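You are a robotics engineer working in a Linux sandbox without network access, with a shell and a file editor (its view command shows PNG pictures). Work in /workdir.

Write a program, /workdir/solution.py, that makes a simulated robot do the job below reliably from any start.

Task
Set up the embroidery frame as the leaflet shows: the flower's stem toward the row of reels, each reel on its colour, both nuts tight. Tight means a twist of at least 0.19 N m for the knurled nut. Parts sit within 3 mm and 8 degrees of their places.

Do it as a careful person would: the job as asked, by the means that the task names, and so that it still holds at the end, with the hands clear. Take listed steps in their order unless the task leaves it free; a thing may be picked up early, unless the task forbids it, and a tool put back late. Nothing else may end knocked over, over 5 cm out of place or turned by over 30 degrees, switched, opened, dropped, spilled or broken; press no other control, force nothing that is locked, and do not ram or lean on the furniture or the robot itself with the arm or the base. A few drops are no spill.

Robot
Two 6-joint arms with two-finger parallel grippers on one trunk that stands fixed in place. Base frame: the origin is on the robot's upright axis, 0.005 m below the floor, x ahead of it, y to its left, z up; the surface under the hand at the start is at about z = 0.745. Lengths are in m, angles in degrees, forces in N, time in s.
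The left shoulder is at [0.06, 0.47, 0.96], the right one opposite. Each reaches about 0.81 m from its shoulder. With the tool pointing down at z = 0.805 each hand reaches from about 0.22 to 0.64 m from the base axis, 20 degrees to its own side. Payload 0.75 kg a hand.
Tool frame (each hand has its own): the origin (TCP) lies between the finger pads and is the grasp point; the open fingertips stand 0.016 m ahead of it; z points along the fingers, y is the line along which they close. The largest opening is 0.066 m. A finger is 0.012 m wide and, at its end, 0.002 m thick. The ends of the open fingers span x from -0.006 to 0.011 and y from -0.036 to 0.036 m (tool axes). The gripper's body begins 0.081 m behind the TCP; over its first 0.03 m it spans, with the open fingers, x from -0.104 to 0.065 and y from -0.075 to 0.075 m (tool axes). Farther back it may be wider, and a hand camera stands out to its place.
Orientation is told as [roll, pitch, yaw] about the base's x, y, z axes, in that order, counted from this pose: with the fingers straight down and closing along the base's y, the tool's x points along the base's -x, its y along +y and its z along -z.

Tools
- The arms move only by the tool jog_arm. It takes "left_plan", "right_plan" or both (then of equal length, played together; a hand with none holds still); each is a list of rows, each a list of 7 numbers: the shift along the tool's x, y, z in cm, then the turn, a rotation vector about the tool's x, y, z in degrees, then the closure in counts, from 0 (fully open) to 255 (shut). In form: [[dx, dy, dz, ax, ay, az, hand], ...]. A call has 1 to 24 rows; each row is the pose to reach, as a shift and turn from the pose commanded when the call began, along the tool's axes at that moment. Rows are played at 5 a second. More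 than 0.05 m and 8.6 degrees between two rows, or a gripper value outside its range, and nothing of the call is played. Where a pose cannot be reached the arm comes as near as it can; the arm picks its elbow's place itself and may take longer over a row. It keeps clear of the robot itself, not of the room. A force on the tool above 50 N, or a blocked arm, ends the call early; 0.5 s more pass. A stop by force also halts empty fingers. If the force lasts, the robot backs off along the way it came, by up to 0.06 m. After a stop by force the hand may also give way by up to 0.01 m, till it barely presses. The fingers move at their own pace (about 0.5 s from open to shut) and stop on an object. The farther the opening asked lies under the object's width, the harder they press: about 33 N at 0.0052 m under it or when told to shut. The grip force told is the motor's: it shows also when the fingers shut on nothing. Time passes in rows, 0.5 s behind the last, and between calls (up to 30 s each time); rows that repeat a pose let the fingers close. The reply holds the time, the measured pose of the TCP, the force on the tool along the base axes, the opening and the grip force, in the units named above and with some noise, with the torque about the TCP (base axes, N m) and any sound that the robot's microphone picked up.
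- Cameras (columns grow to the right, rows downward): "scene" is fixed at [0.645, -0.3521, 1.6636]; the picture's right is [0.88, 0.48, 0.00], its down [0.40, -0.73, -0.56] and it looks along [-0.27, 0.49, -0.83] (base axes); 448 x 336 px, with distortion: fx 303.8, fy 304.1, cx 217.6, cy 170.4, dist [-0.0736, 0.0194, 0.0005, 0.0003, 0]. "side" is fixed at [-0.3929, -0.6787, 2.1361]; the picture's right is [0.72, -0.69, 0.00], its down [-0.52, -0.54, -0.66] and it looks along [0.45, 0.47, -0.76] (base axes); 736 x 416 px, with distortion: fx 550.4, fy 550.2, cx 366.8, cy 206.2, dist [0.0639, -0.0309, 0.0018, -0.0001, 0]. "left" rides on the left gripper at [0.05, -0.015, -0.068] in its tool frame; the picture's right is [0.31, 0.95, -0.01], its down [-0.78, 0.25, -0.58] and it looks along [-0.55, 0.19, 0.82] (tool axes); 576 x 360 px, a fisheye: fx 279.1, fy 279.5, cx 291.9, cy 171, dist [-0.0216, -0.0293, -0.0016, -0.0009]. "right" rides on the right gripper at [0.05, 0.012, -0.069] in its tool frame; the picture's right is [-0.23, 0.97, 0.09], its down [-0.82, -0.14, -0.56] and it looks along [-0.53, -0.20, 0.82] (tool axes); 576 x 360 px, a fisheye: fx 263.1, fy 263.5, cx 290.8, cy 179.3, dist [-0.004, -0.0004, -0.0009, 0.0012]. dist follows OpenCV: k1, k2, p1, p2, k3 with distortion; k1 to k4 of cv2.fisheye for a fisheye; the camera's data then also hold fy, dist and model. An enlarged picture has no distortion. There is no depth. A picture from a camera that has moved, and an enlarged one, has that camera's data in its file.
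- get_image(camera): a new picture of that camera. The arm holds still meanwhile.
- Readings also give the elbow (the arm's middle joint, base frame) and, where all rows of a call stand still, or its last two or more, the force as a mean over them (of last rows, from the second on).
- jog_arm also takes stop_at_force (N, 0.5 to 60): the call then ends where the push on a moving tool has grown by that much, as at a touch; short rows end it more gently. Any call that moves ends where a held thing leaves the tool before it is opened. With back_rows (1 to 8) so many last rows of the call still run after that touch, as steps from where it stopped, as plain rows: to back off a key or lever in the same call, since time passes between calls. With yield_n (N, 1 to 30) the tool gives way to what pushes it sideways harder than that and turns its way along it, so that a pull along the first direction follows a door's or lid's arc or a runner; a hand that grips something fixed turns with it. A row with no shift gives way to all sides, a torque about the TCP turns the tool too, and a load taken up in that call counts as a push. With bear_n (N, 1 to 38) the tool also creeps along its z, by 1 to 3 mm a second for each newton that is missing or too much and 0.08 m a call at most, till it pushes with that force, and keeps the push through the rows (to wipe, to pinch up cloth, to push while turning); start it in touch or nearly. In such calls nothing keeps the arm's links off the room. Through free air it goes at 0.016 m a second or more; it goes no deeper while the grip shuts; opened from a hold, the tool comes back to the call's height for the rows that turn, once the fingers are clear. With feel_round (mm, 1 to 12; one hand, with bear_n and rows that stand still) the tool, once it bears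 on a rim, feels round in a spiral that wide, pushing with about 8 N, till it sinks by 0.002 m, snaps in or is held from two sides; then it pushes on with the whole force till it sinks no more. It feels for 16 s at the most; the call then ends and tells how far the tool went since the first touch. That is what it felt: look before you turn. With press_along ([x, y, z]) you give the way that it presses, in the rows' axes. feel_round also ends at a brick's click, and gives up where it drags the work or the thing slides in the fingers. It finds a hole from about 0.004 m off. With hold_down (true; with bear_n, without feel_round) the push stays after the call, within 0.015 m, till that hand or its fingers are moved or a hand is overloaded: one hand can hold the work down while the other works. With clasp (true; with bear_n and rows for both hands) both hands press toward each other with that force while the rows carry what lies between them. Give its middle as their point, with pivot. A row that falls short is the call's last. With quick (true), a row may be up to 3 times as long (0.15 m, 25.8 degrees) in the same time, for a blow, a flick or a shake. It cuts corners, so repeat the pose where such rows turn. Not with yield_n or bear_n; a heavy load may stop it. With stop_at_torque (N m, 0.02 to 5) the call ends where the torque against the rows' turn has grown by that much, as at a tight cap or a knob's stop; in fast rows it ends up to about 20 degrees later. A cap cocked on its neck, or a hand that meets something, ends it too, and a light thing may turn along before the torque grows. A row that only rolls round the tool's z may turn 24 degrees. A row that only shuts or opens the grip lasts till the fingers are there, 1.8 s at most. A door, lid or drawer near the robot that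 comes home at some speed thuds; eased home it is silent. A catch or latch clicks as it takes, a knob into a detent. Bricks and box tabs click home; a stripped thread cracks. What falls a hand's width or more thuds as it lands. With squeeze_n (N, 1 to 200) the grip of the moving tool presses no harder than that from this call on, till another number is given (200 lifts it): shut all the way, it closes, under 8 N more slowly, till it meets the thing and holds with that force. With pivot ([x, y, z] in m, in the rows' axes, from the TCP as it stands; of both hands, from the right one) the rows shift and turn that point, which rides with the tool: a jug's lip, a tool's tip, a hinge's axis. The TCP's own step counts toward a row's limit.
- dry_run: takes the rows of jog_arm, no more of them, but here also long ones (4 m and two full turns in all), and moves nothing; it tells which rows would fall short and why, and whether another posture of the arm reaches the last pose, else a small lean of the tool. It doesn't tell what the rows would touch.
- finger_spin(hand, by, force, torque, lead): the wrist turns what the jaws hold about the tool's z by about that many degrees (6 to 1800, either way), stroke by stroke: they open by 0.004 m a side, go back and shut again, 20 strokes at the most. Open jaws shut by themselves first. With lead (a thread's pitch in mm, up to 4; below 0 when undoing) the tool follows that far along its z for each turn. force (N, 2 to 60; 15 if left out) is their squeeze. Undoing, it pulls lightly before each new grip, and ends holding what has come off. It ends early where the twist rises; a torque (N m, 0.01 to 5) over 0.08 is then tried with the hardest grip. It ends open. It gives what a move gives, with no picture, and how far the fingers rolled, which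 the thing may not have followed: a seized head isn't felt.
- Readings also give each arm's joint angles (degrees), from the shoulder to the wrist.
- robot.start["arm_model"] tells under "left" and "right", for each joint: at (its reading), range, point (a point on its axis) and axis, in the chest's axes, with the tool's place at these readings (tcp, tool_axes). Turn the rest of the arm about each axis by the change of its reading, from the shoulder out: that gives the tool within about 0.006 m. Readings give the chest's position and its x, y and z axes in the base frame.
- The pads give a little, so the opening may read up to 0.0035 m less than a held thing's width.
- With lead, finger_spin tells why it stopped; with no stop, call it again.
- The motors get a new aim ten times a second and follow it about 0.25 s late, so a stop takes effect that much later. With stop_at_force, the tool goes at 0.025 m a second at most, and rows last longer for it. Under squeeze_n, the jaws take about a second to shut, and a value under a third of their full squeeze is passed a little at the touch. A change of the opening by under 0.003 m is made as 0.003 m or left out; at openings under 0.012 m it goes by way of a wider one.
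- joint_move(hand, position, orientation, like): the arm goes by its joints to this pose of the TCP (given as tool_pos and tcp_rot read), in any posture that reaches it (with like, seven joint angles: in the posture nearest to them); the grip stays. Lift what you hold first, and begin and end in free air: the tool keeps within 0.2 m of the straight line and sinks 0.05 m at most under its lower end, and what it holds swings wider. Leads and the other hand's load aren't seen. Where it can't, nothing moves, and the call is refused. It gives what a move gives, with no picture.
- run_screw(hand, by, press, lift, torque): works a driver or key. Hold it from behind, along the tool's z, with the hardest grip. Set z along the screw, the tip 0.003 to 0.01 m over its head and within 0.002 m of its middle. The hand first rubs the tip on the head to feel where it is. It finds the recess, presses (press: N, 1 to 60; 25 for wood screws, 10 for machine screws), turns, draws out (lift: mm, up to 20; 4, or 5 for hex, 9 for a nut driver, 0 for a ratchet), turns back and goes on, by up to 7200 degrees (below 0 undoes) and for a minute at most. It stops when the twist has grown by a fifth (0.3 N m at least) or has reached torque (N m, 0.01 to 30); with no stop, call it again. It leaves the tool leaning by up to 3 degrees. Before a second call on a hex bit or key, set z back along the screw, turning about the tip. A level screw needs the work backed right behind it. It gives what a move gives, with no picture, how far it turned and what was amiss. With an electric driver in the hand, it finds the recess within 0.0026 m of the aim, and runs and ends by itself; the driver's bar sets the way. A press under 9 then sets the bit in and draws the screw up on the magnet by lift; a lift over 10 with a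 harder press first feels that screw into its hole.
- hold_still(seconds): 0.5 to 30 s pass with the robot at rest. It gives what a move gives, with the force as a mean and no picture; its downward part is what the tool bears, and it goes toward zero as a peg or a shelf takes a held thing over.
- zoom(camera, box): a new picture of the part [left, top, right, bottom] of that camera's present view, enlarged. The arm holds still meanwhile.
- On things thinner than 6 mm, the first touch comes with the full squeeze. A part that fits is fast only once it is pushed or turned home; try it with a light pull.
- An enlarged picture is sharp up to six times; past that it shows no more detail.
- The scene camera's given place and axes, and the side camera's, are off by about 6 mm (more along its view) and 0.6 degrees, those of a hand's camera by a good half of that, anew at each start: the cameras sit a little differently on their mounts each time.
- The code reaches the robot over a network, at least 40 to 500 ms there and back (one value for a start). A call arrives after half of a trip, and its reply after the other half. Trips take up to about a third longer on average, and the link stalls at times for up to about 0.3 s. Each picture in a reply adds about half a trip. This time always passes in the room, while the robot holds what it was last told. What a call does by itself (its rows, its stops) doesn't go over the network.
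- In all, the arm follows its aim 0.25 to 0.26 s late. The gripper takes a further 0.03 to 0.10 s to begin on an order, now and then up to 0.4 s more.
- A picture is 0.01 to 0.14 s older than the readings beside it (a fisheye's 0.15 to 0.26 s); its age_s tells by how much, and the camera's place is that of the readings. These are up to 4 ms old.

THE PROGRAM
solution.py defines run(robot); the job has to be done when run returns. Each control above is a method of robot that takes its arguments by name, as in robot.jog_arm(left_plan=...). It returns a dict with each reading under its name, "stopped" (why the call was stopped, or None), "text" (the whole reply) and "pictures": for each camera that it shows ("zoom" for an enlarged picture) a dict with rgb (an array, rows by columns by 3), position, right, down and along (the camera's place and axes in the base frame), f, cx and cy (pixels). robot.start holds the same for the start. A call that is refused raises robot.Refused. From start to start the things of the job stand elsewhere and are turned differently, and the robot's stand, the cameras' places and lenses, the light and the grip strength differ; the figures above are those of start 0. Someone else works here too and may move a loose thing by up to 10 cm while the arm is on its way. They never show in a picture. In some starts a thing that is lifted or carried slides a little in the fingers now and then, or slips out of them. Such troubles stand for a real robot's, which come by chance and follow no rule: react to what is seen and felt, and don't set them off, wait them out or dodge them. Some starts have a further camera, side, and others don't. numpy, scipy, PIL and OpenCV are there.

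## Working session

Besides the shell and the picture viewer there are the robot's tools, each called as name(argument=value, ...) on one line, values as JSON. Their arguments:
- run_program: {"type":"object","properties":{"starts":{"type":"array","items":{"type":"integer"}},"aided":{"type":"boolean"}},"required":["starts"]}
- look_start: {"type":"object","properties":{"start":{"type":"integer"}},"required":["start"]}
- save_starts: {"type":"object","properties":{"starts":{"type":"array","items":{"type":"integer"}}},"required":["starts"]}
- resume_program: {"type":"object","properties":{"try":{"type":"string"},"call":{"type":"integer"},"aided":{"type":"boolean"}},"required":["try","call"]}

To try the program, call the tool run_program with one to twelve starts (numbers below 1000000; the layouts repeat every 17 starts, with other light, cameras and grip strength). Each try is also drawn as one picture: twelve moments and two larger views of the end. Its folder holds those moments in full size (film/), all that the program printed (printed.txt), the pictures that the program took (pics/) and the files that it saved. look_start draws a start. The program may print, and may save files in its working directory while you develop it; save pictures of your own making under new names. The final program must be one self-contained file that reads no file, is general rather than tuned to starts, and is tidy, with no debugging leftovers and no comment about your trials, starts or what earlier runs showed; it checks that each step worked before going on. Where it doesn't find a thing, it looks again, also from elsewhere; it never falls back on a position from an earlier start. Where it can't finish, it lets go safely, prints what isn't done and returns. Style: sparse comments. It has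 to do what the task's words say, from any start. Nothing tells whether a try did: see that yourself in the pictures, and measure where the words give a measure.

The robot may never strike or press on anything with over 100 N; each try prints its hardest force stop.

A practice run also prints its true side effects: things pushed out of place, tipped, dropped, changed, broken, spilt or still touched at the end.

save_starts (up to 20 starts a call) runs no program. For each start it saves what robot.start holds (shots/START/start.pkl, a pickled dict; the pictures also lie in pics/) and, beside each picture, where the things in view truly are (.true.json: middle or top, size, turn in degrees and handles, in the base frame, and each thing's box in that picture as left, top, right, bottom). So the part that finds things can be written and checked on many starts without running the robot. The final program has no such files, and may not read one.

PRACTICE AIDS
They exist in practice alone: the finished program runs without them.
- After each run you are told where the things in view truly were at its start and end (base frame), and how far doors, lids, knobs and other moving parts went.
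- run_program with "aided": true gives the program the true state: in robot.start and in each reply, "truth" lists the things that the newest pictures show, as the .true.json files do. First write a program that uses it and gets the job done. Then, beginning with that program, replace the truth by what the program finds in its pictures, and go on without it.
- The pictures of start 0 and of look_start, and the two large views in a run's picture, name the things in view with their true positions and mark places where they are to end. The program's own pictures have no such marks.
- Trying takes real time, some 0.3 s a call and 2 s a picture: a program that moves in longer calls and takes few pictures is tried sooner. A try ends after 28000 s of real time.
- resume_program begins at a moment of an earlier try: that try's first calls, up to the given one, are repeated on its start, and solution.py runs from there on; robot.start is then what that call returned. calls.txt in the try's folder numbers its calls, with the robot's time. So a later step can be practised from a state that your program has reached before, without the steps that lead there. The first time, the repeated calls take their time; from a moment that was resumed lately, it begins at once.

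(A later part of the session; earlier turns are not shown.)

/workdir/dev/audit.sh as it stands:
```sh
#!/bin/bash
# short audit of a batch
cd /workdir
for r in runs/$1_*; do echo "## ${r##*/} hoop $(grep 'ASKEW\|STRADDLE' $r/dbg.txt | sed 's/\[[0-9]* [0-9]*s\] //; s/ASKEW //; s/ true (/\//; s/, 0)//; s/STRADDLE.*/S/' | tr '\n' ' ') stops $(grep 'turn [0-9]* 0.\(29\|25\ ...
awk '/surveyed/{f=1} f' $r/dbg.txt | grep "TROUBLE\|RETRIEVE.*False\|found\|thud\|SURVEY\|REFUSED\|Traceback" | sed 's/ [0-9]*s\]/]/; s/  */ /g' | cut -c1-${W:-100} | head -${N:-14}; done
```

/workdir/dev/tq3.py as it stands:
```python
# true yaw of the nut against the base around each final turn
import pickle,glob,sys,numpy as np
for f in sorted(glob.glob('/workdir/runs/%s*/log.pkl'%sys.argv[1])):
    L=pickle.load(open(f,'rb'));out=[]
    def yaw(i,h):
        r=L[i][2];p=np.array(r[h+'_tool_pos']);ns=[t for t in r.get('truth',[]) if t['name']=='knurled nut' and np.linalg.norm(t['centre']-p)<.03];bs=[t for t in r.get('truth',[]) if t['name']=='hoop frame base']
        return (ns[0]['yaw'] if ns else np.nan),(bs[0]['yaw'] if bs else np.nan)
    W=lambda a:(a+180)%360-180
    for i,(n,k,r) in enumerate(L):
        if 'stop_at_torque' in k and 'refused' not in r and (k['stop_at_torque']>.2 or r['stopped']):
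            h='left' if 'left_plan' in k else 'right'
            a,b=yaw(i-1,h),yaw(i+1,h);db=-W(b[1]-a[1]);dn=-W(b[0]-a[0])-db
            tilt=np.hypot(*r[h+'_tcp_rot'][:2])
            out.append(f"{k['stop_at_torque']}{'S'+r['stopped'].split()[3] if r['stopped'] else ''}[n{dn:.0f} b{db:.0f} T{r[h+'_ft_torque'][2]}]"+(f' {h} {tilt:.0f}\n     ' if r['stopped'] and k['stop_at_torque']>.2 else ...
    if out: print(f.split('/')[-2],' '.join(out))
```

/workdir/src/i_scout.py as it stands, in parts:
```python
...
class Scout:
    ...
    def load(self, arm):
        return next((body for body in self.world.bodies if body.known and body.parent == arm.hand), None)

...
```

run_program(starts=[256,257,258,259,260,261,262,263,264,265,266,267], aided=true)

```text
start 256: the program ran to its end; ended at 1531 s after 770 calls; force stops 0; side effects: none; picture: runs/046_start256/film.png
truly, at the start (base frame, m): hoop frame base middle [0.494, 0.039, 0.806], turned -119.0 degrees; frame post middle [0.355, -0.245, 0.772], turned 156.0 degrees; frame post middle [0.255, -0.325, 0.772], turned -134.0 degrees; hoop cradle middle [0.51, 0.362, 0.756], turned -119.0 degrees; hooped flower embroidery middle [0.502, -0.223, 0.754], turned -71.0 degrees; clamp ring middle [0.731, 0.302, 0.751], turned 17.0 degrees; pink floss reel middle [0.34, -0.288, 0.765], turned 118.0 degrees; green floss reel middle [0.48, -0.384, 0.765], turned 94.0 degrees; yellow floss reel middle [0.298, -0.063, 0.765], turned -101.0 degrees; pincushion middle [0.385, -0.38, 0.765], turned 8.0 degrees; knurled nut middle [0.263, -0.22, 0.753], turned -66.0 degrees; knurled nut middle [0.34, -0.345, 0.753], turned 173.0 degrees; black thread cone middle [0.461, -0.56, 0.808], turned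 -163.0 degrees; blank card middle [0.231, -0.692, 0.758], turned -117.0 degrees; pattern card middle [0.481, -0.743, 0.758], turned -77.0 degrees
truly, at the end (base frame, m): hoop frame base middle [0.496, 0.039, 0.806], turned -120.0 degrees; frame post middle [0.573, 0.105, 0.797], turned -172.0 degrees; frame post middle [0.479, -0.062, 0.797], turned 16.0 degrees; hoop cradle middle [0.527, 0.022, 0.835], turned 60.0 degrees; hooped flower embroidery middle [0.526, 0.021, 0.837], turned -120.0 degrees; clamp ring middle [0.526, 0.022, 0.851], turned 60.0 degrees; pink floss reel middle [0.479, 0.171, 0.791], turned 149.0 degrees; green floss reel middle [0.455, 0.129, 0.791], turned 139.0 degrees; yellow floss reel middle [0.432, 0.088, 0.791], turned -129.0 degrees; pincushion middle [0.391, 0.008, 0.79], turned 83.0 degrees; knurled nut middle [0.573, 0.105, 0.864], turned 18.0 degrees; knurled nut middle [0.479, -0.061, 0.864], turned -111.0 degrees; black thread cone middle [0.461, -0.56, 0.808], turned -163.0 degrees; blank card middle [0.231, -0.692, 0.758], turned -117.0 degrees
The frame is set up.
calls 770, real 2859 s, cpu 112 s

start 257: the program ran to its end; ended at 1423 s after 768 calls; force stops 0; side effects: none; picture: runs/046_start257/film.png
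truly, at the start (base frame, m): hoop frame base middle [0.48, -0.008, 0.79], turned -108.0 degrees; frame post middle [0.293, -0.093, 0.76], turned 7.0 degrees; frame post middle [0.206, -0.373, 0.76], turned 160.0 degrees; hoop cradle middle [0.377, 0.298, 0.747], turned -96.0 degrees; hooped flower embroidery middle [0.461, -0.249, 0.745], turned -171.0 degrees; clamp ring middle [0.725, 0.225, 0.742], turned -38.0 degrees; pink floss reel middle [0.34, -0.237, 0.755], turned -144.0 degrees; green floss reel middle [0.254, -0.276, 0.755], turned 14.0 degrees; yellow floss reel middle [0.45, -0.446, 0.755], turned 149.0 degrees; pincushion middle [0.427, -0.391, 0.754], turned -172.0 degrees; knurled nut middle [0.364, -0.399, 0.744], turned -169.0 degrees; knurled nut middle [0.27, -0.36, 0.744], turned 40.0 degrees; embroidery frame leaflet middle [0.677, -0.216, 0.87], turned -100.0 degrees
truly, at the end (base frame, m): hoop frame base middle [0.499, -0.002, 0.79], turned -113.0 degrees; frame post middle [0.559, 0.063, 0.783], turned 16.0 degrees; frame post middle [0.494, -0.09, 0.783], turned 76.0 degrees; hoop cradle middle [0.526, -0.013, 0.815], turned 67.0 degrees; hooped flower embroidery middle [0.527, -0.012, 0.817], turned -113.0 degrees; clamp ring middle [0.527, -0.013, 0.829], turned -113.0 degrees; pink floss reel middle [0.47, 0.11, 0.777], turned -49.0 degrees; green floss reel middle [0.455, 0.072, 0.777], turned -83.0 degrees; yellow floss reel middle [0.438, 0.034, 0.777], turned -159.0 degrees; pincushion middle [0.411, -0.04, 0.776], turned -90.0 degrees; knurled nut middle [0.559, 0.063, 0.841], turned -72.0 degrees; knurled nut middle [0.494, -0.09, 0.841], turned 169.0 degrees; pencil cup middle [0.514, 0.514, 0.785], turned -66.0 degrees
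The frame is set up.
calls 768, real 2840 s, cpu 120 s

start 258: the program ran to its end; ended at 1456 s after 684 calls; force stops 0; side effects: none; picture: runs/046_start258/film.png
truly, at the start (base frame, m): hoop frame base middle [0.436, 0.092, 0.792], turned -82.0 degrees; frame post middle [0.454, -0.301, 0.759], turned -130.0 degrees; frame post middle [0.634, -0.282, 0.759], turned -114.0 degrees; hoop cradle middle [0.306, 0.342, 0.744], turned -66.0 degrees; hooped flower embroidery middle [0.57, -0.125, 0.741], turned -47.0 degrees; clamp ring middle [0.598, 0.41, 0.738], turned 45.0 degrees; pink floss reel middle [0.293, -0.003, 0.753], turned -71.0 degrees; green floss reel middle [0.517, -0.309, 0.753], turned 152.0 degrees; yellow floss reel middle [0.312, -0.061, 0.753], turned -66.0 degrees; pincushion middle [0.406, -0.086, 0.752], turned -154.0 degrees; knurled nut middle [0.416, -0.253, 0.741], turned -148.0 degrees; knurled nut middle [0.353, -0.282, 0.741], turned -55.0 degrees; embroidery frame leaflet middle [0.725, 0.024, 0.866], turned -81.0 degrees
truly, at the end (base frame, m): hoop frame base middle [0.436, 0.093, 0.792], turned -81.0 degrees; frame post middle [0.483, 0.006, 0.783], turned -46.0 degrees; frame post middle [0.454, 0.188, 0.783], turned -45.0 degrees; hoop cradle middle [0.468, 0.097, 0.819], turned 99.0 degrees; hooped flower embroidery middle [0.468, 0.096, 0.821], turned -82.0 degrees; clamp ring middle [0.469, 0.097, 0.835], turned 99.0 degrees; pink floss reel middle [0.344, 0.182, 0.777], turned -32.0 degrees; green floss reel middle [0.351, 0.136, 0.777], turned -64.0 degrees; yellow floss reel middle [0.358, 0.09, 0.777], turned -73.0 degrees; pincushion middle [0.375, 0.006, 0.777], turned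 169.0 degrees; knurled nut middle [0.454, 0.189, 0.848], turned -107.0 degrees; knurled nut middle [0.483, 0.006, 0.848], turned -166.0 degrees; grey thread cone middle [0.637, -0.394, 0.791], turned -31.0 degrees; blank card middle [0.501, -0.677, 0.746], turned -72.0 degrees
The frame is set up.
calls 684, real 2533 s, cpu 113 s

start 259: the program ran to its end; ended at 1358 s after 716 calls; force stops 0; side effects: none; picture: runs/046_start259/film.png
truly, at the start (base frame, m): hoop frame base middle [0.433, 0.048, 0.803], turned -79.0 degrees; frame post middle [0.56, -0.117, 0.768], turned -84.0 degrees; frame post middle [0.35, -0.311, 0.768], turned -62.0 degrees; hoop cradle middle [0.307, 0.343, 0.752], turned -105.0 degrees; hooped flower embroidery middle [0.611, 0.35, 0.749], turned 108.0 degrees; clamp ring middle [0.496, -0.264, 0.746], turned 124.0 degrees; yellow floss reel middle [0.304, -0.137, 0.761], turned 2.0 degrees; green floss reel middle [0.491, -0.126, 0.761], turned 28.0 degrees; pink floss reel middle [0.257, -0.218, 0.761], turned -65.0 degrees; pincushion middle [0.352, -0.174, 0.761], turned -43.0 degrees; knurled nut middle [0.362, -0.239, 0.749], turned -19.0 degrees; knurled nut middle [0.283, -0.33, 0.749], turned -133.0 degrees
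truly, at the end (base frame, m): hoop frame base middle [0.434, 0.041, 0.803], turned -79.0 degrees; frame post middle [0.45, 0.143, 0.794], turned -18.0 degrees; frame post middle [0.487, -0.047, 0.794], turned 24.0 degrees; hoop cradle middle [0.468, 0.048, 0.831], turned 101.0 degrees; hooped flower embroidery middle [0.468, 0.049, 0.833], turned -78.0 degrees; clamp ring middle [0.467, 0.048, 0.848], turned 101.0 degrees; yellow floss reel middle [0.333, 0.13, 0.787], turned 60.0 degrees; green floss reel middle [0.342, 0.083, 0.787], turned 54.0 degrees; pink floss reel middle [0.352, 0.037, 0.787], turned -146.0 degrees; pincushion middle [0.374, -0.051, 0.786], turned -31.0 degrees; knurled nut middle [0.449, 0.143, 0.861], turned 113.0 degrees; knurled nut middle [0.487, -0.047, 0.861], turned -123.0 degrees; grey thread cone middle [0.544, -0.516, 0.804], turned 150.0 degrees; blank card middle [0.426, -0.714, 0.754], turned -69.0 degrees
The frame is set up.
calls 716, real 2566 s, cpu 80 s

start 260: the program ran to its end; ended at 1483 s after 716 calls; force stops 0; side effects: none; picture: runs/046_start260/film.png
truly, at the start (base frame, m): hoop frame base middle [0.412, 0.07, 0.796], turned 172.0 degrees; frame post middle [0.41, -0.308, 0.761], turned -61.0 degrees; frame post middle [0.388, -0.146, 0.761], turned -18.0 degrees; hoop cradle middle [0.361, 0.332, 0.745], turned -106.0 degrees; hooped flower embroidery middle [0.513, -0.183, 0.743], turned -63.0 degrees; clamp ring middle [0.567, 0.362, 0.74], turned -46.0 degrees; green floss reel middle [0.397, -0.209, 0.755], turned 39.0 degrees; yellow floss reel middle [0.306, -0.108, 0.755], turned 176.0 degrees; pink floss reel middle [0.376, -0.371, 0.755], turned -121.0 degrees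; pincushion middle [0.323, -0.287, 0.754], turned -2.0 degrees; knurled nut middle [0.396, -0.253, 0.743], turned 138.0 degrees; knurled nut middle [0.471, -0.3, 0.743], turned -12.0 degrees; embroidery frame leaflet middle [0.726, -0.061, 0.867], turned -90.0 degrees
truly, at the end (base frame, m): hoop frame base middle [0.416, 0.072, 0.796], turned 171.0 degrees; frame post middle [0.506, 0.023, 0.787], turned 20.0 degrees; frame post middle [0.316, 0.052, 0.787], turned 4.0 degrees; hoop cradle middle [0.411, 0.037, 0.825], turned 171.0 degrees; hooped flower embroidery middle [0.411, 0.038, 0.827], turned 172.0 degrees; clamp ring middle [0.41, 0.037, 0.841], turned -9.0 degrees; green floss reel middle [0.534, 0.136, 0.781], turned 61.0 degrees; yellow floss reel middle [0.486, 0.143, 0.781], turned -178.0 degrees; pink floss reel middle [0.439, 0.15, 0.781], turned -153.0 degrees; pincushion middle [0.349, 0.159, 0.78], turned 35.0 degrees; knurled nut middle [0.506, 0.023, 0.854], turned 6.0 degrees; knurled nut middle [0.316, 0.052, 0.854], turned -42.0 degrees; black thread cone middle [0.499, -0.511, 0.796], turned -155.0 degrees; blank card middle [0.361, -0.663, 0.748], turned -81.0 degrees; pencil cup middle [0.555, 0.596, 0.782], turned -145.0 degrees
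The frame is set up.
calls 716, real 2671 s, cpu 91 s

start 261: the program ran to its end; ended at 1362 s after 682 calls; force stops 0; side effects: none; picture: runs/046_start261/film.png
truly, at the start (base frame, m): hoop frame base middle [0.42, 0.202, 0.788], turned -75.0 degrees; frame post middle [0.305, -0.047, 0.757], turned -108.0 degrees; frame post middle [0.595, -0.139, 0.757], turned -97.0 degrees; hoop cradle middle [0.306, 0.451, 0.743], turned -89.0 degrees; hooped flower embroidery middle [0.599, 0.521, 0.741], turned -41.0 degrees; clamp ring middle [0.523, -0.012, 0.738], turned 54.0 degrees; yellow floss reel middle [0.349, -0.081, 0.752], turned -66.0 degrees; pink floss reel middle [0.487, -0.147, 0.752], turned 4.0 degrees; green floss reel middle [0.419, -0.07, 0.752], turned 140.0 degrees; pincushion middle [0.406, -0.16, 0.751], turned -94.0 degrees; knurled nut middle [0.288, 0.047, 0.741], turned -172.0 degrees; knurled nut middle [0.338, -0.163, 0.741], turned -30.0 degrees
truly, at the end (base frame, m): hoop frame base middle [0.42, 0.203, 0.788], turned -78.0 degrees; frame post middle [0.432, 0.294, 0.78], turned -51.0 degrees; frame post middle [0.468, 0.125, 0.78], turned -27.0 degrees; hoop cradle middle [0.449, 0.21, 0.814], turned -78.0 degrees; hooped flower embroidery middle [0.45, 0.21, 0.816], turned -78.0 degrees; clamp ring middle [0.45, 0.209, 0.829], turned 102.0 degrees; yellow floss reel middle [0.329, 0.282, 0.775], turned -109.0 degrees; pink floss reel middle [0.338, 0.239, 0.775], turned -27.0 degrees; green floss reel middle [0.347, 0.197, 0.775], turned -114.0 degrees; pincushion middle [0.368, 0.118, 0.774], turned -21.0 degrees; knurled nut middle [0.432, 0.294, 0.84], turned -65.0 degrees; knurled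 nut middle [0.468, 0.125, 0.84], turned 127.0 degrees; blank card middle [0.428, -0.539, 0.746], turned -119.0 degrees; pencil cup middle [0.327, 0.708, 0.781], turned -125.0 degrees
The frame is set up.
calls 682, real 2487 s, cpu 75 s

start 262: the program ran to its end; ended at 1286 s after 709 calls; force stops 0; side effects: none; picture: runs/046_start262/film.png
truly, at the start (base frame, m): hoop frame base middle [0.471, 0.04, 0.791], turned -102.0 degrees; frame post middle [0.43, -0.326, 0.759], turned 98.0 degrees; frame post middle [0.372, -0.151, 0.759], turned -13.0 degrees; hoop cradle middle [0.391, 0.332, 0.744], turned -96.0 degrees; hooped flower embroidery middle [0.504, -0.199, 0.742], turned -67.0 degrees; clamp ring middle [0.658, 0.327, 0.739], turned -174.0 degrees; green floss reel middle [0.272, -0.307, 0.753], turned 37.0 degrees; pink floss reel middle [0.337, -0.119, 0.753], turned -121.0 degrees; yellow floss reel middle [0.328, -0.185, 0.753], turned -130.0 degrees; pincushion middle [0.295, -0.231, 0.752], turned 2.0 degrees; knurled nut middle [0.283, -0.09, 0.741], turned 99.0 degrees; knurled nut middle [0.349, -0.278, 0.741], turned -170.0 degrees; embroidery frame leaflet middle [0.718, -0.057, 0.867], turned -96.0 degrees
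truly, at the end (base frame, m): hoop frame base middle [0.476, 0.041, 0.791], turned -102.0 degrees; frame post middle [0.488, -0.052, 0.782], turned 176.0 degrees; frame post middle [0.524, 0.122, 0.782], turned -24.0 degrees; hoop cradle middle [0.507, 0.034, 0.817], turned 78.0 degrees; hooped flower embroidery middle [0.507, 0.035, 0.819], turned -102.0 degrees; clamp ring middle [0.507, 0.035, 0.832], turned 78.0 degrees; green floss reel middle [0.423, 0.153, 0.776], turned 145.0 degrees; pink floss reel middle [0.414, 0.109, 0.776], turned -148.0 degrees; yellow floss reel middle [0.405, 0.066, 0.776], turned -51.0 degrees; pincushion middle [0.392, -0.016, 0.776], turned 37.0 degrees; knurled nut middle [0.489, -0.052, 0.844], turned 35.0 degrees; knurled nut middle [0.525, 0.121, 0.844], turned -81.0 degrees; black thread cone middle [0.423, 0.607, 0.794], turned -134.0 degrees; blank card middle [0.273, -0.67, 0.747], turned -85.0 degrees
The frame is set up.
calls 709, real 2265 s, cpu 79 s

start 263: the program ran to its end; ended at 1386 s after 702 calls; force stops 0; side effects: none; picture: runs/046_start263/film.png
truly, at the start (base frame, m): hoop frame base middle [0.463, 0.057, 0.808], turned -99.0 degrees; frame post middle [0.415, -0.317, 0.774], turned -176.0 degrees; frame post middle [0.388, -0.241, 0.774], turned 95.0 degrees; hoop cradle middle [0.399, 0.358, 0.758], turned -98.0 degrees; hooped flower embroidery middle [0.528, -0.195, 0.756], turned -105.0 degrees; clamp ring middle [0.592, 0.308, 0.753], turned -107.0 degrees; yellow floss reel middle [0.563, -0.357, 0.767], turned 157.0 degrees; green floss reel middle [0.288, -0.342, 0.767], turned 160.0 degrees; pink floss reel middle [0.406, -0.186, 0.767], turned 174.0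 degrees; pincushion middle [0.393, -0.368, 0.767], turned 24.0 degrees; knurled nut middle [0.333, -0.174, 0.755], turned -129.0 degrees; knurled nut middle [0.351, -0.329, 0.755], turned 59.0 degrees
truly, at the end (base frame, m): hoop frame base middle [0.46, 0.056, 0.808], turned -99.0 degrees; frame post middle [0.479, -0.043, 0.799], turned -111.0 degrees; frame post middle [0.509, 0.144, 0.799], turned 131.0 degrees; hoop cradle middle [0.494, 0.051, 0.836], turned 81.0 degrees; hooped flower embroidery middle [0.494, 0.052, 0.838], turned -100.0 degrees; clamp ring middle [0.494, 0.05, 0.852], turned -99.0 degrees; yellow floss reel middle [0.399, 0.173, 0.793], turned -150.0 degrees; green floss reel middle [0.392, 0.126, 0.793], turned 61.0 degrees; pink floss reel middle [0.384, 0.079, 0.793], turned 135.0 degrees; pincushion middle [0.374, -0.009, 0.792], turned -15.0 degrees; knurled nut middle [0.509, 0.144, 0.865], turned -44.0 degrees; knurled nut middle [0.479, -0.043, 0.865], turned -166.0 degrees; blank card middle [0.383, -0.673, 0.76], turned -89.0 degrees
The frame is set up.
calls 702, real 2490 s, cpu 82 s

start 264: the program ran to its end; ended at 1310 s after 648 calls; force stops 0; side effects: none; picture: runs/046_start264/film.png
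truly, at the start (base frame, m): hoop frame base middle [0.379, 0.101, 0.794], turned -84.0 degrees; frame post middle [0.318, -0.097, 0.765], turned 16.0 degrees; frame post middle [0.357, -0.204, 0.765], turned -48.0 degrees; hoop cradle middle [0.265, 0.37, 0.751], turned -108.0 degrees; hooped flower embroidery middle [0.464, -0.101, 0.749], turned 17.0 degrees; clamp ring middle [0.503, 0.391, 0.746], turned 35.0 degrees; yellow floss reel middle [0.365, -0.143, 0.759], turned 95.0 degrees; green floss reel middle [0.501, 0.201, 0.759], turned -135.0 degrees; pink floss reel middle [0.547, -0.242, 0.759], turned -99.0 degrees; pincushion middle [0.385, -0.322, 0.758], turned 2.0 degrees; knurled nut middle [0.37, -0.267, 0.748], turned -90.0 degrees; knurled nut middle [0.524, -0.173, 0.748], turned 14.0 degrees; embroidery frame leaflet middle [0.676, 0.082, 0.874], turned -78.0 degrees
truly, at the end (base frame, m): hoop frame base middle [0.379, 0.106, 0.794], turned -83.0 degrees; frame post middle [0.399, 0.192, 0.787], turned 23.0 degrees; frame post middle [0.419, 0.027, 0.787], turned -87.0 degrees; hoop cradle middle [0.409, 0.11, 0.819], turned -83.0 degrees; hooped flower embroidery middle [0.409, 0.109, 0.821], turned -83.0 degrees; clamp ring middle [0.409, 0.109, 0.833], turned -83.0 degrees; yellow floss reel middle [0.298, 0.19, 0.781], turned 40.0 degrees; green floss reel middle [0.304, 0.148, 0.781], turned -144.0 degrees; pink floss reel middle [0.308, 0.107, 0.781], turned -62.0 degrees; pincushion middle [0.321, 0.029, 0.781], turned 113.0 degrees; knurled nut middle [0.399, 0.192, 0.845], turned -171.0 degrees; knurled nut middle [0.419, 0.027, 0.845], turned -83.0 degrees; blank card middle [0.46, -0.585, 0.754], turned -47.0 degrees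; pencil cup middle [0.628, -0.358, 0.789], turned -166.0 degrees
The frame is set up.
calls 648, real 2400 s, cpu 72 s

start 265: the program ran to its end; ended at 1296 s after 585 calls; force stops 0; side effects: none; picture: runs/046_start265/film.png
truly, at the start (base frame, m): hoop frame base middle [0.394, -0.106, 0.802], turned -90.0 degrees; frame post middle [0.39, -0.445, 0.771], turned -83.0 degrees; frame post middle [0.265, -0.34, 0.771], turned -64.0 degrees; hoop cradle middle [0.306, 0.208, 0.756], turned -78.0 degrees; hooped flower embroidery middle [0.52, -0.36, 0.754], turned -46.0 degrees; clamp ring middle [0.543, 0.224, 0.751], turned 48.0 degrees; yellow floss reel middle [0.545, -0.117, 0.765], turned 1.0 degrees; green floss reel middle [0.35, -0.276, 0.765], turned 51.0 degrees; pink floss reel middle [0.384, -0.337, 0.765], turned 27.0 degrees; pincushion middle [0.402, -0.277, 0.764], turned 87.0 degrees; knurled nut middle [0.387, -0.514, 0.754], turned -93.0 degrees; knurled nut middle [0.455, -0.491, 0.754], turned 178.0 degrees; pencil cup middle [0.68, 0.132, 0.794], turned -178.0 degrees; embroidery frame leaflet middle [0.695, -0.173, 0.879], turned -86.0 degrees
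truly, at the end (base frame, m): hoop frame base middle [0.395, -0.105, 0.802], turned -91.0 degrees; frame post middle [0.426, -0.192, 0.794], turned -39.0 degrees; frame post middle [0.428, -0.018, 0.794], turned 86.0 degrees; hoop cradle middle [0.426, -0.105, 0.828], turned 89.0 degrees; hooped flower embroidery middle [0.427, -0.105, 0.83], turned -92.0 degrees; clamp ring middle [0.427, -0.106, 0.843], turned 89.0 degrees; yellow floss reel middle [0.323, -0.006, 0.788], turned -14.0 degrees; green floss reel middle [0.323, -0.051, 0.788], turned 111.0 degrees; pink floss reel middle [0.322, -0.094, 0.788], turned 58.0 degrees; pincushion middle [0.325, -0.176, 0.787], turned 87.0 degrees; knurled nut middle [0.427, -0.018, 0.857], turned -137.0 degrees; knurled nut middle [0.425, -0.192, 0.855], turned 71.0 degrees; bead box middle [0.263, 0.634, 0.766], turned -78.0 degrees; chalk box middle [0.373, 0.642, 0.755], turned -170.0 degrees; mailer leaflet middle [0.637, 0.596, 0.879], turned -86.0 degrees; pink mailer right inner wall middle [0.32, 0.745, 0.748], turned to 0.0 degrees (shut 90.0, open 0.0)
truly, parts that move: pink mailer right inner wall turns from 90 (shut) to 0 (open) degrees: 0 at the start, 0 to 0 on the way, 0 at the end
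The frame is set up.
calls 585, real 2311 s, cpu 66 s

start 266: the program ran to its end; ended at 1429 s after 686 calls; force stops 0; side effects: none; picture: runs/046_start266/film.png
truly, at the start (base frame, m): hoop frame base middle [0.453, -0.122, 0.789], turned -78.0 degrees; frame post middle [0.39, -0.531, 0.757], turned -85.0 degrees; frame post middle [0.52, -0.526, 0.757], turned -98.0 degrees; hoop cradle middle [0.362, 0.163, 0.743], turned -83.0 degrees; hooped flower embroidery middle [0.6, -0.316, 0.74], turned -85.0 degrees; clamp ring middle [0.559, 0.218, 0.737], turned 109.0 degrees; pink floss reel middle [0.414, -0.312, 0.751], turned -68.0 degrees; green floss reel middle [0.479, -0.337, 0.751], turned -157.0 degrees; yellow floss reel middle [0.43, -0.418, 0.751], turned -93.0 degrees; pincushion middle [0.634, -0.223, 0.751], turned 20.0 degrees; knurled nut middle [0.646, -0.488, 0.74], turned 38.0 degrees; knurled nut middle [0.567, -0.489, 0.74], turned 162.0 degrees
truly, at the end (base frame, m): hoop frame base middle [0.449, -0.12, 0.789], turned -78.0 degrees; frame post middle [0.498, -0.201, 0.781], turned -34.0 degrees; frame post middle [0.462, -0.027, 0.781], turned -15.0 degrees; hoop cradle middle [0.48, -0.114, 0.815], turned 101.0 degrees; hooped flower embroidery middle [0.48, -0.114, 0.817], turned -78.0 degrees; clamp ring middle [0.48, -0.113, 0.83], turned 101.0 degrees; pink floss reel middle [0.355, -0.038, 0.775], turned -44.0 degrees; green floss reel middle [0.364, -0.082, 0.775], turned -130.0 degrees; yellow floss reel middle [0.374, -0.125, 0.775], turned 3.0 degrees; pincushion middle [0.395, -0.207, 0.774], turned 94.0 degrees; knurled nut middle [0.498, -0.2, 0.843], turned 59.0 degrees; knurled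 nut middle [0.462, -0.027, 0.843], turned -139.0 degrees; chalk box middle [0.362, 0.61, 0.754], turned -164.0 degrees; bead box middle [0.253, 0.591, 0.741], turned -72.0 degrees; mailer leaflet middle [0.631, 0.586, 0.865], turned -80.0 degrees; pink mailer right inner wall middle [0.299, 0.707, 0.734], turned to 0.0 degrees (shut 90.0, open 0.0)
truly, parts that move: pink mailer right inner wall turns from 90 (shut) to 0 (open) degrees: 0 at the start, 0 to 0 on the way, 0 at the end
The frame is set up.
calls 686, real 2715 s, cpu 151 s

start 267: the program ran to its end; ended at 1548 s after 798 calls; force stops 0; side effects: none; picture: runs/046_start267/film.png
truly, at the start (base frame, m): hoop frame base middle [0.473, 0.049, 0.803], turned 174.0 degrees; frame post middle [0.343, -0.183, 0.769], turned -107.0 degrees; frame post middle [0.31, -0.242, 0.769], turned -120.0 degrees; hoop cradle middle [0.434, 0.348, 0.754], turned -83.0 degrees; hooped flower embroidery middle [0.713, 0.37, 0.752], turned -7.0 degrees; clamp ring middle [0.533, -0.218, 0.748], turned 84.0 degrees; green floss reel middle [0.457, -0.379, 0.763], turned 5.0 degrees; pink floss reel middle [0.422, -0.236, 0.763], turned 153.0 degrees; yellow floss reel middle [0.583, -0.377, 0.763], turned 61.0 degrees; pincushion middle [0.371, -0.358, 0.762], turned -11.0 degrees; knurled nut middle [0.362, -0.287, 0.751], turned -85.0 degrees; knurled nut middle [0.431, -0.139, 0.751], turned 44.0 degrees
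truly, at the end (base frame, m): hoop frame base middle [0.483, 0.058, 0.803], turned 178.0 degrees; frame post middle [0.575, 0.021, 0.794], turned 176.0 degrees; frame post middle [0.389, 0.027, 0.794], turned -178.0 degrees; hoop cradle middle [0.483, 0.024, 0.83], turned -2.0 degrees; hooped flower embroidery middle [0.482, 0.023, 0.832], turned 177.0 degrees; clamp ring middle [0.483, 0.024, 0.846], turned -2.0 degrees; green floss reel middle [0.59, 0.132, 0.788], turned 63.0 degrees; pink floss reel middle [0.544, 0.133, 0.788], turned 137.0 degrees; yellow floss reel middle [0.497, 0.135, 0.788], turned -31.0 degrees; pincushion middle [0.408, 0.134, 0.787], turned 32.0 degrees; knurled nut middle [0.389, 0.027, 0.859], turned -103.0 degrees; knurled nut middle [0.575, 0.02, 0.859], turned -161.0 degrees; grey thread cone middle [0.545, 0.572, 0.801], turned 110.0 degrees; blank card middle [0.334, -0.713, 0.756], turned -90.0 degrees
The frame is set up.
calls 798, real 2609 s, cpu 122 s
```

```bash
cd /workdir && dev/audit.sh $(ls runs | tail -1 | cut -c1-3)
```

```text
## 046_start256 hoop -0.2/-1.0 0.2/-1.0 -0.1/0.0 -0.5/0.0  stops 0.29 0.29  coax 3
## 046_start257 hoop 0.1/0.0 -0.2/0.0 0.6/0.0 -0.3/0.0  stops 0.29 0.29  coax 4
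[93] found yellow 0 yellow err [-2.5 -1. -0.5] tilt 0.0/0
## 046_start258 hoop -0.2/0.0 -0.4/0.0 -0.6/-1.0 -0.4/-1.0  stops 0.29 0.25  coax 3
[128] RETRIEVE cushion False cushion err [80.3 39.9 -0.2] tilt 0.0/0
[128] TROUBLE the cushion is not where it was
[133] found cushion 0 cushion err [ 0.2 -0.5 -0.2] tilt 0.0/0
## 046_start259 hoop 1.5/1.0 1.1/1.0 0.5/1.0 1.3/1.0  stops 0.25 0.25  coax 3
[98] found cushion 0 cushion err [-1.2 2.3 -0.1] tilt 0.0/0
## 046_start260 hoop 0.2/0.0 0.2/0.0 0.0/0.0 0.6/1.0  stops 0.29 0.29  coax 2
[36] RETRIEVE green False green err [77.2 -5.6 -0.1] tilt 0.0/0
[36] TROUBLE the green is not where it was
[45] found green 0 green err [-1.1 -0.4 -0.1] tilt 0.0/0
## 046_start261 hoop 0.3/0.0 0.3/0.0 -0.4/1.0 0.5/0.0  stops 0.21 0.21  coax 2
## 046_start262 hoop -0.2/-1.0 -0.3/0.0 -1.0/0.0 -0.3/0.0  stops 0.25 0.29  coax 1
[57] found green 0 green err [-0.2 0.9 0.2] tilt 0.0/0
## 046_start263 hoop -0.4/0.0 -0.3/0.0 0.1/-1.0 -0.4/-1.0  stops 0.21 0.21  coax 1
[59] RETRIEVE yellow False yellow err [-16.8 84.6 0.5] tilt 0.0/0
[59] TROUBLE the yellow is not where it was
[64] found yellow 0 yellow err [ 1.1 -0.8 0.5] tilt 0.0/0
## 046_start264 hoop -0.0/-1.0 -0.3/0.0 -0.6/0.0 -0.1/0.0  stops 0.29 0.25  coax 0
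## 046_start265 hoop -1.0/-1.0 -1.0/-1.0 -0.4/-1.0 -1.0/-1.0  stops 0.29 0.29  coax 0
[58] found cushion 0 cushion err [ 1.6 -1.2 -0.1] tilt 0.0/0
## 046_start266 hoop 0.5/0.0 0.4/0.0 -0.6/0.0 -0.2/0.0  stops 0.21 0.21  coax 4
[220] RETRIEVE cradle False cradle err [-14.1 -26.4 -0.6] tilt 0.0/0 yaw 97.2/-83.0
[220] TROUBLE the cradle is not where it was
[229] found cradle 0 cradle err [-0.4 0.5 -0.6] tilt 0.0/0 yaw 97.0/-83.0
## 046_start267 hoop -0.3/0.0 -0.3/0.0 -0.9/-1.0 -0.5/-1.0  stops 0.29 0.29  coax 2
[136] RETRIEVE yellow False yellow err [-23.8 -56.1 0.3] tilt 0.0/0
[136] TROUBLE the yellow is not where it was
[141] found yellow 0 yellow err [2.7 0.1 0.3] tilt 0.0/0
```

```bash
cd /workdir && python3 dev/nutz.py 046; python3 dev/tq3.py 046 | grep -A2 start265; grep "turn \|stroke\|MARK advance nut" runs/046_start265/dbg.txt | cut -c1-150
```

```text
046_start256 | n 26 xy 0.0 zerr -0.3..0.8 end 0.3 | n 18 xy 0.0 zerr -0.1..0.8 end 0.3
046_start257 | n 29 xy 0.0 zerr -0.8..0.5 end -0.4 | n 10 xy 0.0 zerr -1.4..-0.4 end -0.4
046_start258 | n  8 xy 0.0 zerr -0.2..0.7 end -0.2 | n 23 xy 0.0 zerr -1.0..0.3 end -0.2
046_start259 | n 11 xy 0.0 zerr -0.1..0.8 end 0.4 | n 23 xy 0.0 zerr -0.0..0.9 end 0.4
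046_start260 | n 25 xy 0.0 zerr -0.2..0.8 end 0.4 | n  8 xy 0.0 zerr 0.4..1.3 end 0.4
046_start261 | n 15 xy 0.0 zerr -0.1..1.0 end 1.0 | n 13 xy 0.0 zerr 0.0..1.0 end 1.0
046_start262 | n 11 xy 0.0 zerr -0.3..0.7 end 0.3 | n 17 xy 0.0 zerr -0.2..0.9 end 0.3
046_start263 | n 13 xy 0.0 zerr -0.3..0.7 end 0.2 | n 25 xy 0.0 zerr -0.6..0.4 end 0.2
046_start264 | n 10 xy 0.0 zerr -1.3..-0.4 end -0.4 | n 14 xy 0.0 zerr -0.7..-0.4 end -0.4
046_start265 | n 12 xy 0.0 zerr -0.7..0.7 end -0.7 | n  8 xy 0.0 zerr -0.0..0.4 end 0.1
046_start266 | n 21 xy 0.0 zerr -0.7..1.0 end -0.7 | n 12 xy 0.0 zerr -0.7..0.3 end -0.7
046_start267 | n 27 xy 0.0 zerr -0.9..0.4 end -0.1 | n  7 xy 0.0 zerr -0.1..1.0 end -0.1
046_start265 0.13S4[n24 b-0 T-0.09] 0.13S5[n33 b-0 T-0.08] 0.13S4[n19 b-0 T-0.09] 0.29S14[n17 b-0 T-0.09] right 8
      0.13S13[n89 b-0 T-0.36] 0.29S15[n5 b-0 T-0.09] right 10
     
[321 617s] === MARK advance nut
[346 679s] turn 82 0.13 stop False w 0.0236 Tz 0.09 before ((0.862, 29.0, 0), ([0.395, -0.105], -90.0))
[349 684s] === MARK advance nut
[349 684s] stroke right tilt 9 24
[357 705s] turn 180 0.13 stop True w 0.0236 Tz -0.09 before ((0.862, -53.0, 0), ([0.395, -0.105], -90.0))
[365 721s] turn 172 0.18 stop False w 0.024 Tz 0.1 before ((0.862, -77.0, 0), ([0.395, -0.105], -90.0))
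[373 742s] turn 180 0.13 stop False w 0.024 Tz 0.08 before ((0.861, 111.0, 0), ([0.395, -0.105], -90.0))
[382 763s] turn 180 0.13 stop False w 0.024 Tz 0.1 before ((0.861, -69.0, 0), ([0.395, -0.105], -90.0))
[392 789s] turn 180 0.13 stop False w 0.024 Tz 0.05 before ((0.86, 111.0, 0), ([0.395, -0.105], -90.0))
[404 814s] turn 180 0.13 stop False w 0.024 Tz 0.08 before ((0.86, -69.0, 0), ([0.395, -0.105], -90.0))
[414 836s] turn 180 0.13 stop False w 0.024 Tz 0.1 before ((0.859, 112.0, 0), ([0.395, -0.105], -90.0))
[423 855s] turn 180 0.13 stop True w 0.024 Tz -0.08 before ((0.858, -68.0, 0), ([0.395, -0.105], -90.0))
[432 872s] turn 180 0.18 stop False w 0.024 Tz 0.1 before ((0.858, -101.0, 0), ([0.395, -0.104], -90.0))
[439 890s] turn 180 0.13 stop False w 0.024 Tz 0.08 before ((0.858, 79.0, 0), ([0.395, -0.104], -90.0))
[447 906s] turn 172 0.13 stop True w 0.024 Tz -0.09 before ((0.857, -102.0, 0), ([0.395, -0.104], -90.0))
[453 917s] turn 24 0.29 stop True w 0.0238 Tz -0.09 before ((0.857, -121.0, 0), ([0.395, -0.104], -90.0))
[461 931s] === MARK advance nut
[485 980s] turn 150 0.13 stop False w 0.0234 Tz 0.07 before ((0.862, -137.0, 0), ([0.395, -0.104], -91.0))
[488 985s] === MARK advance nut
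[488 985s] stroke right tilt -9 44
[501 1027s] turn 315 0.13 stop False w 0.024 Tz 0.06 before ((0.862, 73.0, 0), ([0.395, -0.104], -91.0))
[509 1055s] turn 315 0.13 stop False w 0.0236 Tz 0.05 before ((0.861, 118.0, 0), ([0.395, -0.104], -91.0))
[517 1082s] turn 315 0.13 stop False w 0.024 Tz 0.03 before ((0.86, 163.0, 0), ([0.395, -0.104], -91.0))
[526 1113s] turn 315 0.13 stop False w 0.0236 Tz 0.07 before ((0.859, -151.0, 0), ([0.395, -0.104], -91.0))
[534 1141s] turn 315 0.13 stop False w 0.024 Tz 0.04 before ((0.858, -106.0, 0), ([0.395, -0.104], -91.0))
[543 1172s] turn 315 0.13 stop False w 0.0236 Tz 0.01 before ((0.857, -60.0, 0), ([0.395, -0.104], -91.0))
[551 1200s] turn 315 0.13 stop True w 0.024 Tz -0.36 before ((0.856, -15.0, 0), ([0.395, -0.105], -91.0))
[558 1220s] turn 24 0.29 stop True w 0.0236 Tz -0.09 before ((0.855, 76.0, 0), ([0.395, -0.105], -91.0))
```

```bash
cd /workdir && cat > dev/tqv.py <<'E'
import pickle,sys,numpy as np
run,hand,a,b=sys.argv[1],sys.argv[2],int(sys.argv[3]),int(sys.argv[4])
L=pickle.load(open(f'/workdir/runs/{run}/log.pkl','rb'))
for i in range(a,b+1):
    n,k,r=L[i]
    if hand+'_tool_pos' not in r or n in('get_image','zoom'): print(i,n);continue
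    print(i,n[:5],len(k.get(hand+'_plan',[])),k.get('stop_at_torque',''),f"{r['time_s']:.1f}",r[hand+'_tool_pos'],np.delete(r[hand+'_joint angles'],2).tolist(),'F',r[hand+'_contact_force'],'T',r[hand+'_ft_torque'],r[hand+'_gripper_width'],(r['stopped'] or '')[:18])
E
python3 dev/tqv.py 046_start265 right 355 358;python3 dev/tqv.py 046_start265 right 421 424; python3 dev/tqv.py 046_start265 right 437 456;  python3 dev/tqv.py 046_start265 right 550 560; awk -F'[][ ]' '$2>=440 && $2<=461' runs/046_start265/dbg.txt | grep "see\|seat" | cut -c1-170
```

```text
355 get_image
356 jog_a 2  703.1 [0.4273, -0.0183, 0.8747] [48.0, 57.2, 32.9, 8.4, 90.8, -95.4] F [-16.2, -18.3, 0.6] T [0.13, -0.13, -0.03] 0.0236 
357 jog_a 24 0.13 705.1 [0.4271, -0.0184, 0.8745] [48.2, 51.4, 44.1, 7.8, 81.4, -72.4] F [-7.9, -8.1, -1.2] T [-0.09, 0.2, -0.09] 0.0236 stopped in row 4 (
358 jog_a 2  707.2 [0.4271, -0.0184, 0.8745] [48.2, 51.4, 44.1, 7.8, 81.4, -72.4] F [2.9, 2.0, 0.8] T [0.03, 0.01, 0.01] 0.0396 
421 jog_a 2  850.5 [0.4272, -0.0173, 0.8711] [48.2, 57.0, 33.9, 8.2, 89.6, -94.5] F [1.5, 1.2, 2.7] T [-0.12, 0.02, 0.01] 0.0392 
422 jog_a 2  852.1 [0.427, -0.0174, 0.8711] [48.2, 57.1, 33.8, 8.2, 89.8, -94.5] F [-15.8, -17.9, 0.9] T [0.29, -0.32, -0.05] 0.024 
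423 jog_a 24 0.13 854.8 [0.4272, -0.0171, 0.8709] [48.7, 50.7, 46.1, 6.9, 79.0, -62.3] F [-13.0, -13.5, -4.0] T [0.15, 0.05, -0.08] 0.024 stopped in row 5 (
424 jog_a 2  856.6 [0.427, -0.0172, 0.8709] [48.7, 50.7, 46.1, 6.9, 79.1, -62.4] F [-9.5, -11.9, -1.8] T [0.21, -0.1, -0.04] 0.0392 
437 jog_a 2  883.3 [0.427, -0.0175, 0.8691] [48.2, 57.8, 32.6, 8.2, 90.6, -95.1] F [7.8, 9.1, 5.3] T [-0.21, 0.29, 0.05] 0.024 
438 jog_a 24 0.13 889.1 [0.4288, -0.018, 0.8692] [54.2, 57.9, 32.8, -10.0, 90.3, 90.8] F [-15.6, -22.9, 0.7] T [0.42, -0.31, 0.08] 0.024 
439 jog_a 1 0.13 890.2 [0.4288, -0.018, 0.8692] [54.2, 58.0, 32.4, -10.0, 90.6, 91.0] F [-15.5, -24.5, 1.0] T [0.37, -0.29, 0.08] 0.024 
440 jog_a 2  892.1 [0.4288, -0.018, 0.8692] [54.2, 58.0, 32.5, -10.0, 90.6, 91.0] F [2.7, 2.2, 0.5] T [-0.01, 0.08, 0.01] 0.039 
441 jog_a 24  897.8 [0.4269, -0.0155, 0.8694] [48.2, 56.8, 34.7, 8.5, 88.6, -87.8] F [-17.0, -17.6, -2.1] T [0.06, -0.21, -0.04] 0.039 
442 jog_a 1  898.9 [0.427, -0.0154, 0.8698] [48.2, 56.8, 34.5, 8.5, 88.7, -87.9] F [-16.4, -19.1, -1.8] T [0.13, -0.22, -0.09] 0.039 
443 get_image
444 jog_a 2  901.0 [0.4269, -0.0159, 0.875] [48.2, 56.9, 33.5, 8.5, 89.9, -88.1] F [-12.3, -14.7, -3.4] T [0.21, -0.1, -0.03] 0.039 
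445 jog_a 2  902.3 [0.4265, -0.0161, 0.8706] [48.3, 57.3, 33.5, 8.2, 89.8, -88.6] F [-4.4, -5.4, 2.9] T [-0.12, 0.15, 0.03] 0.039 
446 jog_a 2  903.8 [0.4265, -0.0161, 0.8705] [48.3, 57.3, 33.5, 8.2, 89.8, -88.6] F [-9.0, -8.5, 1.9] T [-0.03, -0.07, 0.01] 0.024 
447 jog_a 24 0.13 905.8 [0.4269, -0.0158, 0.8703] [48.5, 53.0, 41.8, 7.6, 82.7, -70.1] F [-1.7, -1.9, 3.1] T [-0.12, 0.02, -0.09] 0.024 stopped in row 4 (
448 jog_a 2  907.2 [0.4267, -0.016, 0.871] [48.5, 53.0, 41.7, 7.6, 82.9, -70.4] F [-8.9, -10.9, -2.3] T [0.14, -0.08, -0.08] 0.039 
449 joint 0  908.3 [0.4275, -0.0154, 0.873] [48.5, 53.0, 41.3, 7.6, 83.1, -70.4] F [-11.8, -11.8, -3.1] T [0.12, -0.17, -0.03] 0.039 
450 jog_a 5  910.2 [0.4264, -0.0166, 0.8684] [48.2, 57.9, 32.6, 8.3, 90.5, -94.9] F [-17.3, -18.9, -1.7] T [0.13, -0.19, -0.04] 0.039 
451 get_image
452 jog_a 2  912.6 [0.4265, -0.0166, 0.8688] [48.2, 58.3, 31.8, 8.4, 91.1, -95.4] F [-17.6, -19.1, 0.5] T [0.38, -0.4, -0.07] 0.0238 
453 jog_a 17 0.29 916.9 [0.4267, -0.0162, 0.8685] [48.3, 54.0, 40.2, 8.1, 84.1, -78.8] F [-4.3, -4.6, 0.0] T [0.07, 0.12, -0.09] 0.0238 stopped in row 14 
454 jog_a 2  918.8 [0.4265, -0.0166, 0.8685] [48.3, 54.0, 40.2, 8.0, 84.3, -78.8] F [-5.7, -6.7, -0.8] T [0.11, 0.02, -0.03] 0.0388 
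455 joint 0  919.9 [0.4264, -0.0167, 0.8692] [48.3, 54.0, 40.0, 8.0, 84.5, -78.8] F [-9.8, -10.9, -4.2] T [0.17, -0.16, -0.06] 0.0388 
456 jog_a 9  922.6 [0.4187, -0.0247, 0.9209] [48.4, 48.7, 40.3, 8.0, 89.1, -78.4] F [9.4, 8.0, -2.8] T [0.07, -0.1, 0.03] 0.0388 
550 jog_a 24 0.13 1195.9 [0.4313, -0.1917, 0.8667] [35.9, 33.9, 78.1, 2.3, 77.0, 19.0] F [10.6, 7.7, 0.3] T [-0.33, 0.06, 0.09] 0.024 
551 jog_a 19 0.13 1199.6 [0.4266, -0.1984, 0.8661] [33.1, 25.4, 92.8, 9.1, 59.7, 102.1] F [-8.4, -4.9, -4.5] T [0.04, -0.37, -0.36] 0.024 stopped in row 13 
552 jog_a 2  1201.1 [0.4257, -0.199, 0.8662] [33.1, 25.4, 92.7, 9.2, 60.0, 101.1] F [-9.0, -5.9, -1.6] T [0.09, -0.24, -0.01] 0.0392 
553 joint 0  1202.2 [0.4248, -0.1994, 0.8662] [33.1, 25.4, 92.7, 9.2, 60.4, 101.1] F [-4.5, -3.5, -3.0] T [0.02, -0.22, -0.02] 0.0392 
554 jog_a 24  1207.9 [0.4256, -0.1879, 0.8707] [41.3, 30.8, 82.7, -8.8, 72.3, -53.9] F [12.1, 9.7, -1.6] T [-0.08, 0.19, -0.11] 0.0392 
555 jog_a 14  1211.6 [0.4214, -0.1947, 0.8678] [39.2, 22.0, 98.2, -5.5, 52.0, -153.5] F [10.5, 8.7, -2.6] T [-0.16, 0.11, -0.02] 0.0392 
556 get_image
557 jog_a 2  1214.0 [0.4213, -0.1949, 0.8677] [39.2, 21.9, 98.3, -5.3, 52.0, -153.9] F [6.6, 7.0, 0.1] T [-0.12, -0.24, -0.13] 0.024 
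558 jog_a 17 0.29 1219.6 [0.4227, -0.1931, 0.8676] [40.7, 23.3, 96.2, -9.4, 54.7, -131.3] F [-1.7, -0.3, 0.2] T [0.21, -0.28, -0.09] 0.0236 stopped in row 15 
559 jog_a 2  1221.1 [0.4227, -0.1931, 0.8676] [40.7, 23.3, 96.2, -9.4, 54.7, -131.7] F [-1.7, -1.1, 0.5] T [0.1, -0.1, -0.02] 0.0396 
560 joint 0  1222.2 [0.422, -0.194, 0.8674] [40.7, 23.3, 96.2, -9.5, 55.0, -131.7] F [-2.8, -1.8, -0.9] T [0.02, 0.04, 0.02] 0.0396 
[443 899s]   see right  base:0.89/49 crad:0.59/33 ring:0.70/145 hoop:0.78/44 gree:0.66/27 yell:0.87/8 post:0.13/2 nut:0.68/58 righ:0.90/107
[451 910s]   see right  base:0.88/41 crad:0.73/37 ring:0.70/138 hoop:0.69/49 gree:0.61/23 yell:0.16/1 post:0.48/2 nut:0.61/59 righ:0.86/107
[457 923s]   see right  base:0.93/86 crad:0.80/14 ring:0.64/119 hoop:0.59/45 pink:0.47/18 gree:0.51/30 yell:0.67/38 nut:0.48/38 righ:0.83/107
[457 923s] seat error [-0.1 -0.1  1.7  0.  -0.  -0. ] True
[458 923s]   see right  base:0.91/86 crad:0.88/10 ring:0.66/117 hoop:0.72/31 pink:0.48/18 gree:0.51/30 yell:0.67/38 nut:0.48/38 righ:0.79/107
[461 931s]   see right  base:0.68/182 crad:0.36/52 ring:0.64/179 hoop:0.59/56 cush:0.32/11 pink:0.57/18 gree:0.52/18 yell:0.65/22 post:0.64/1 post:0.62/7 nut:0.40/21 nut:
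```

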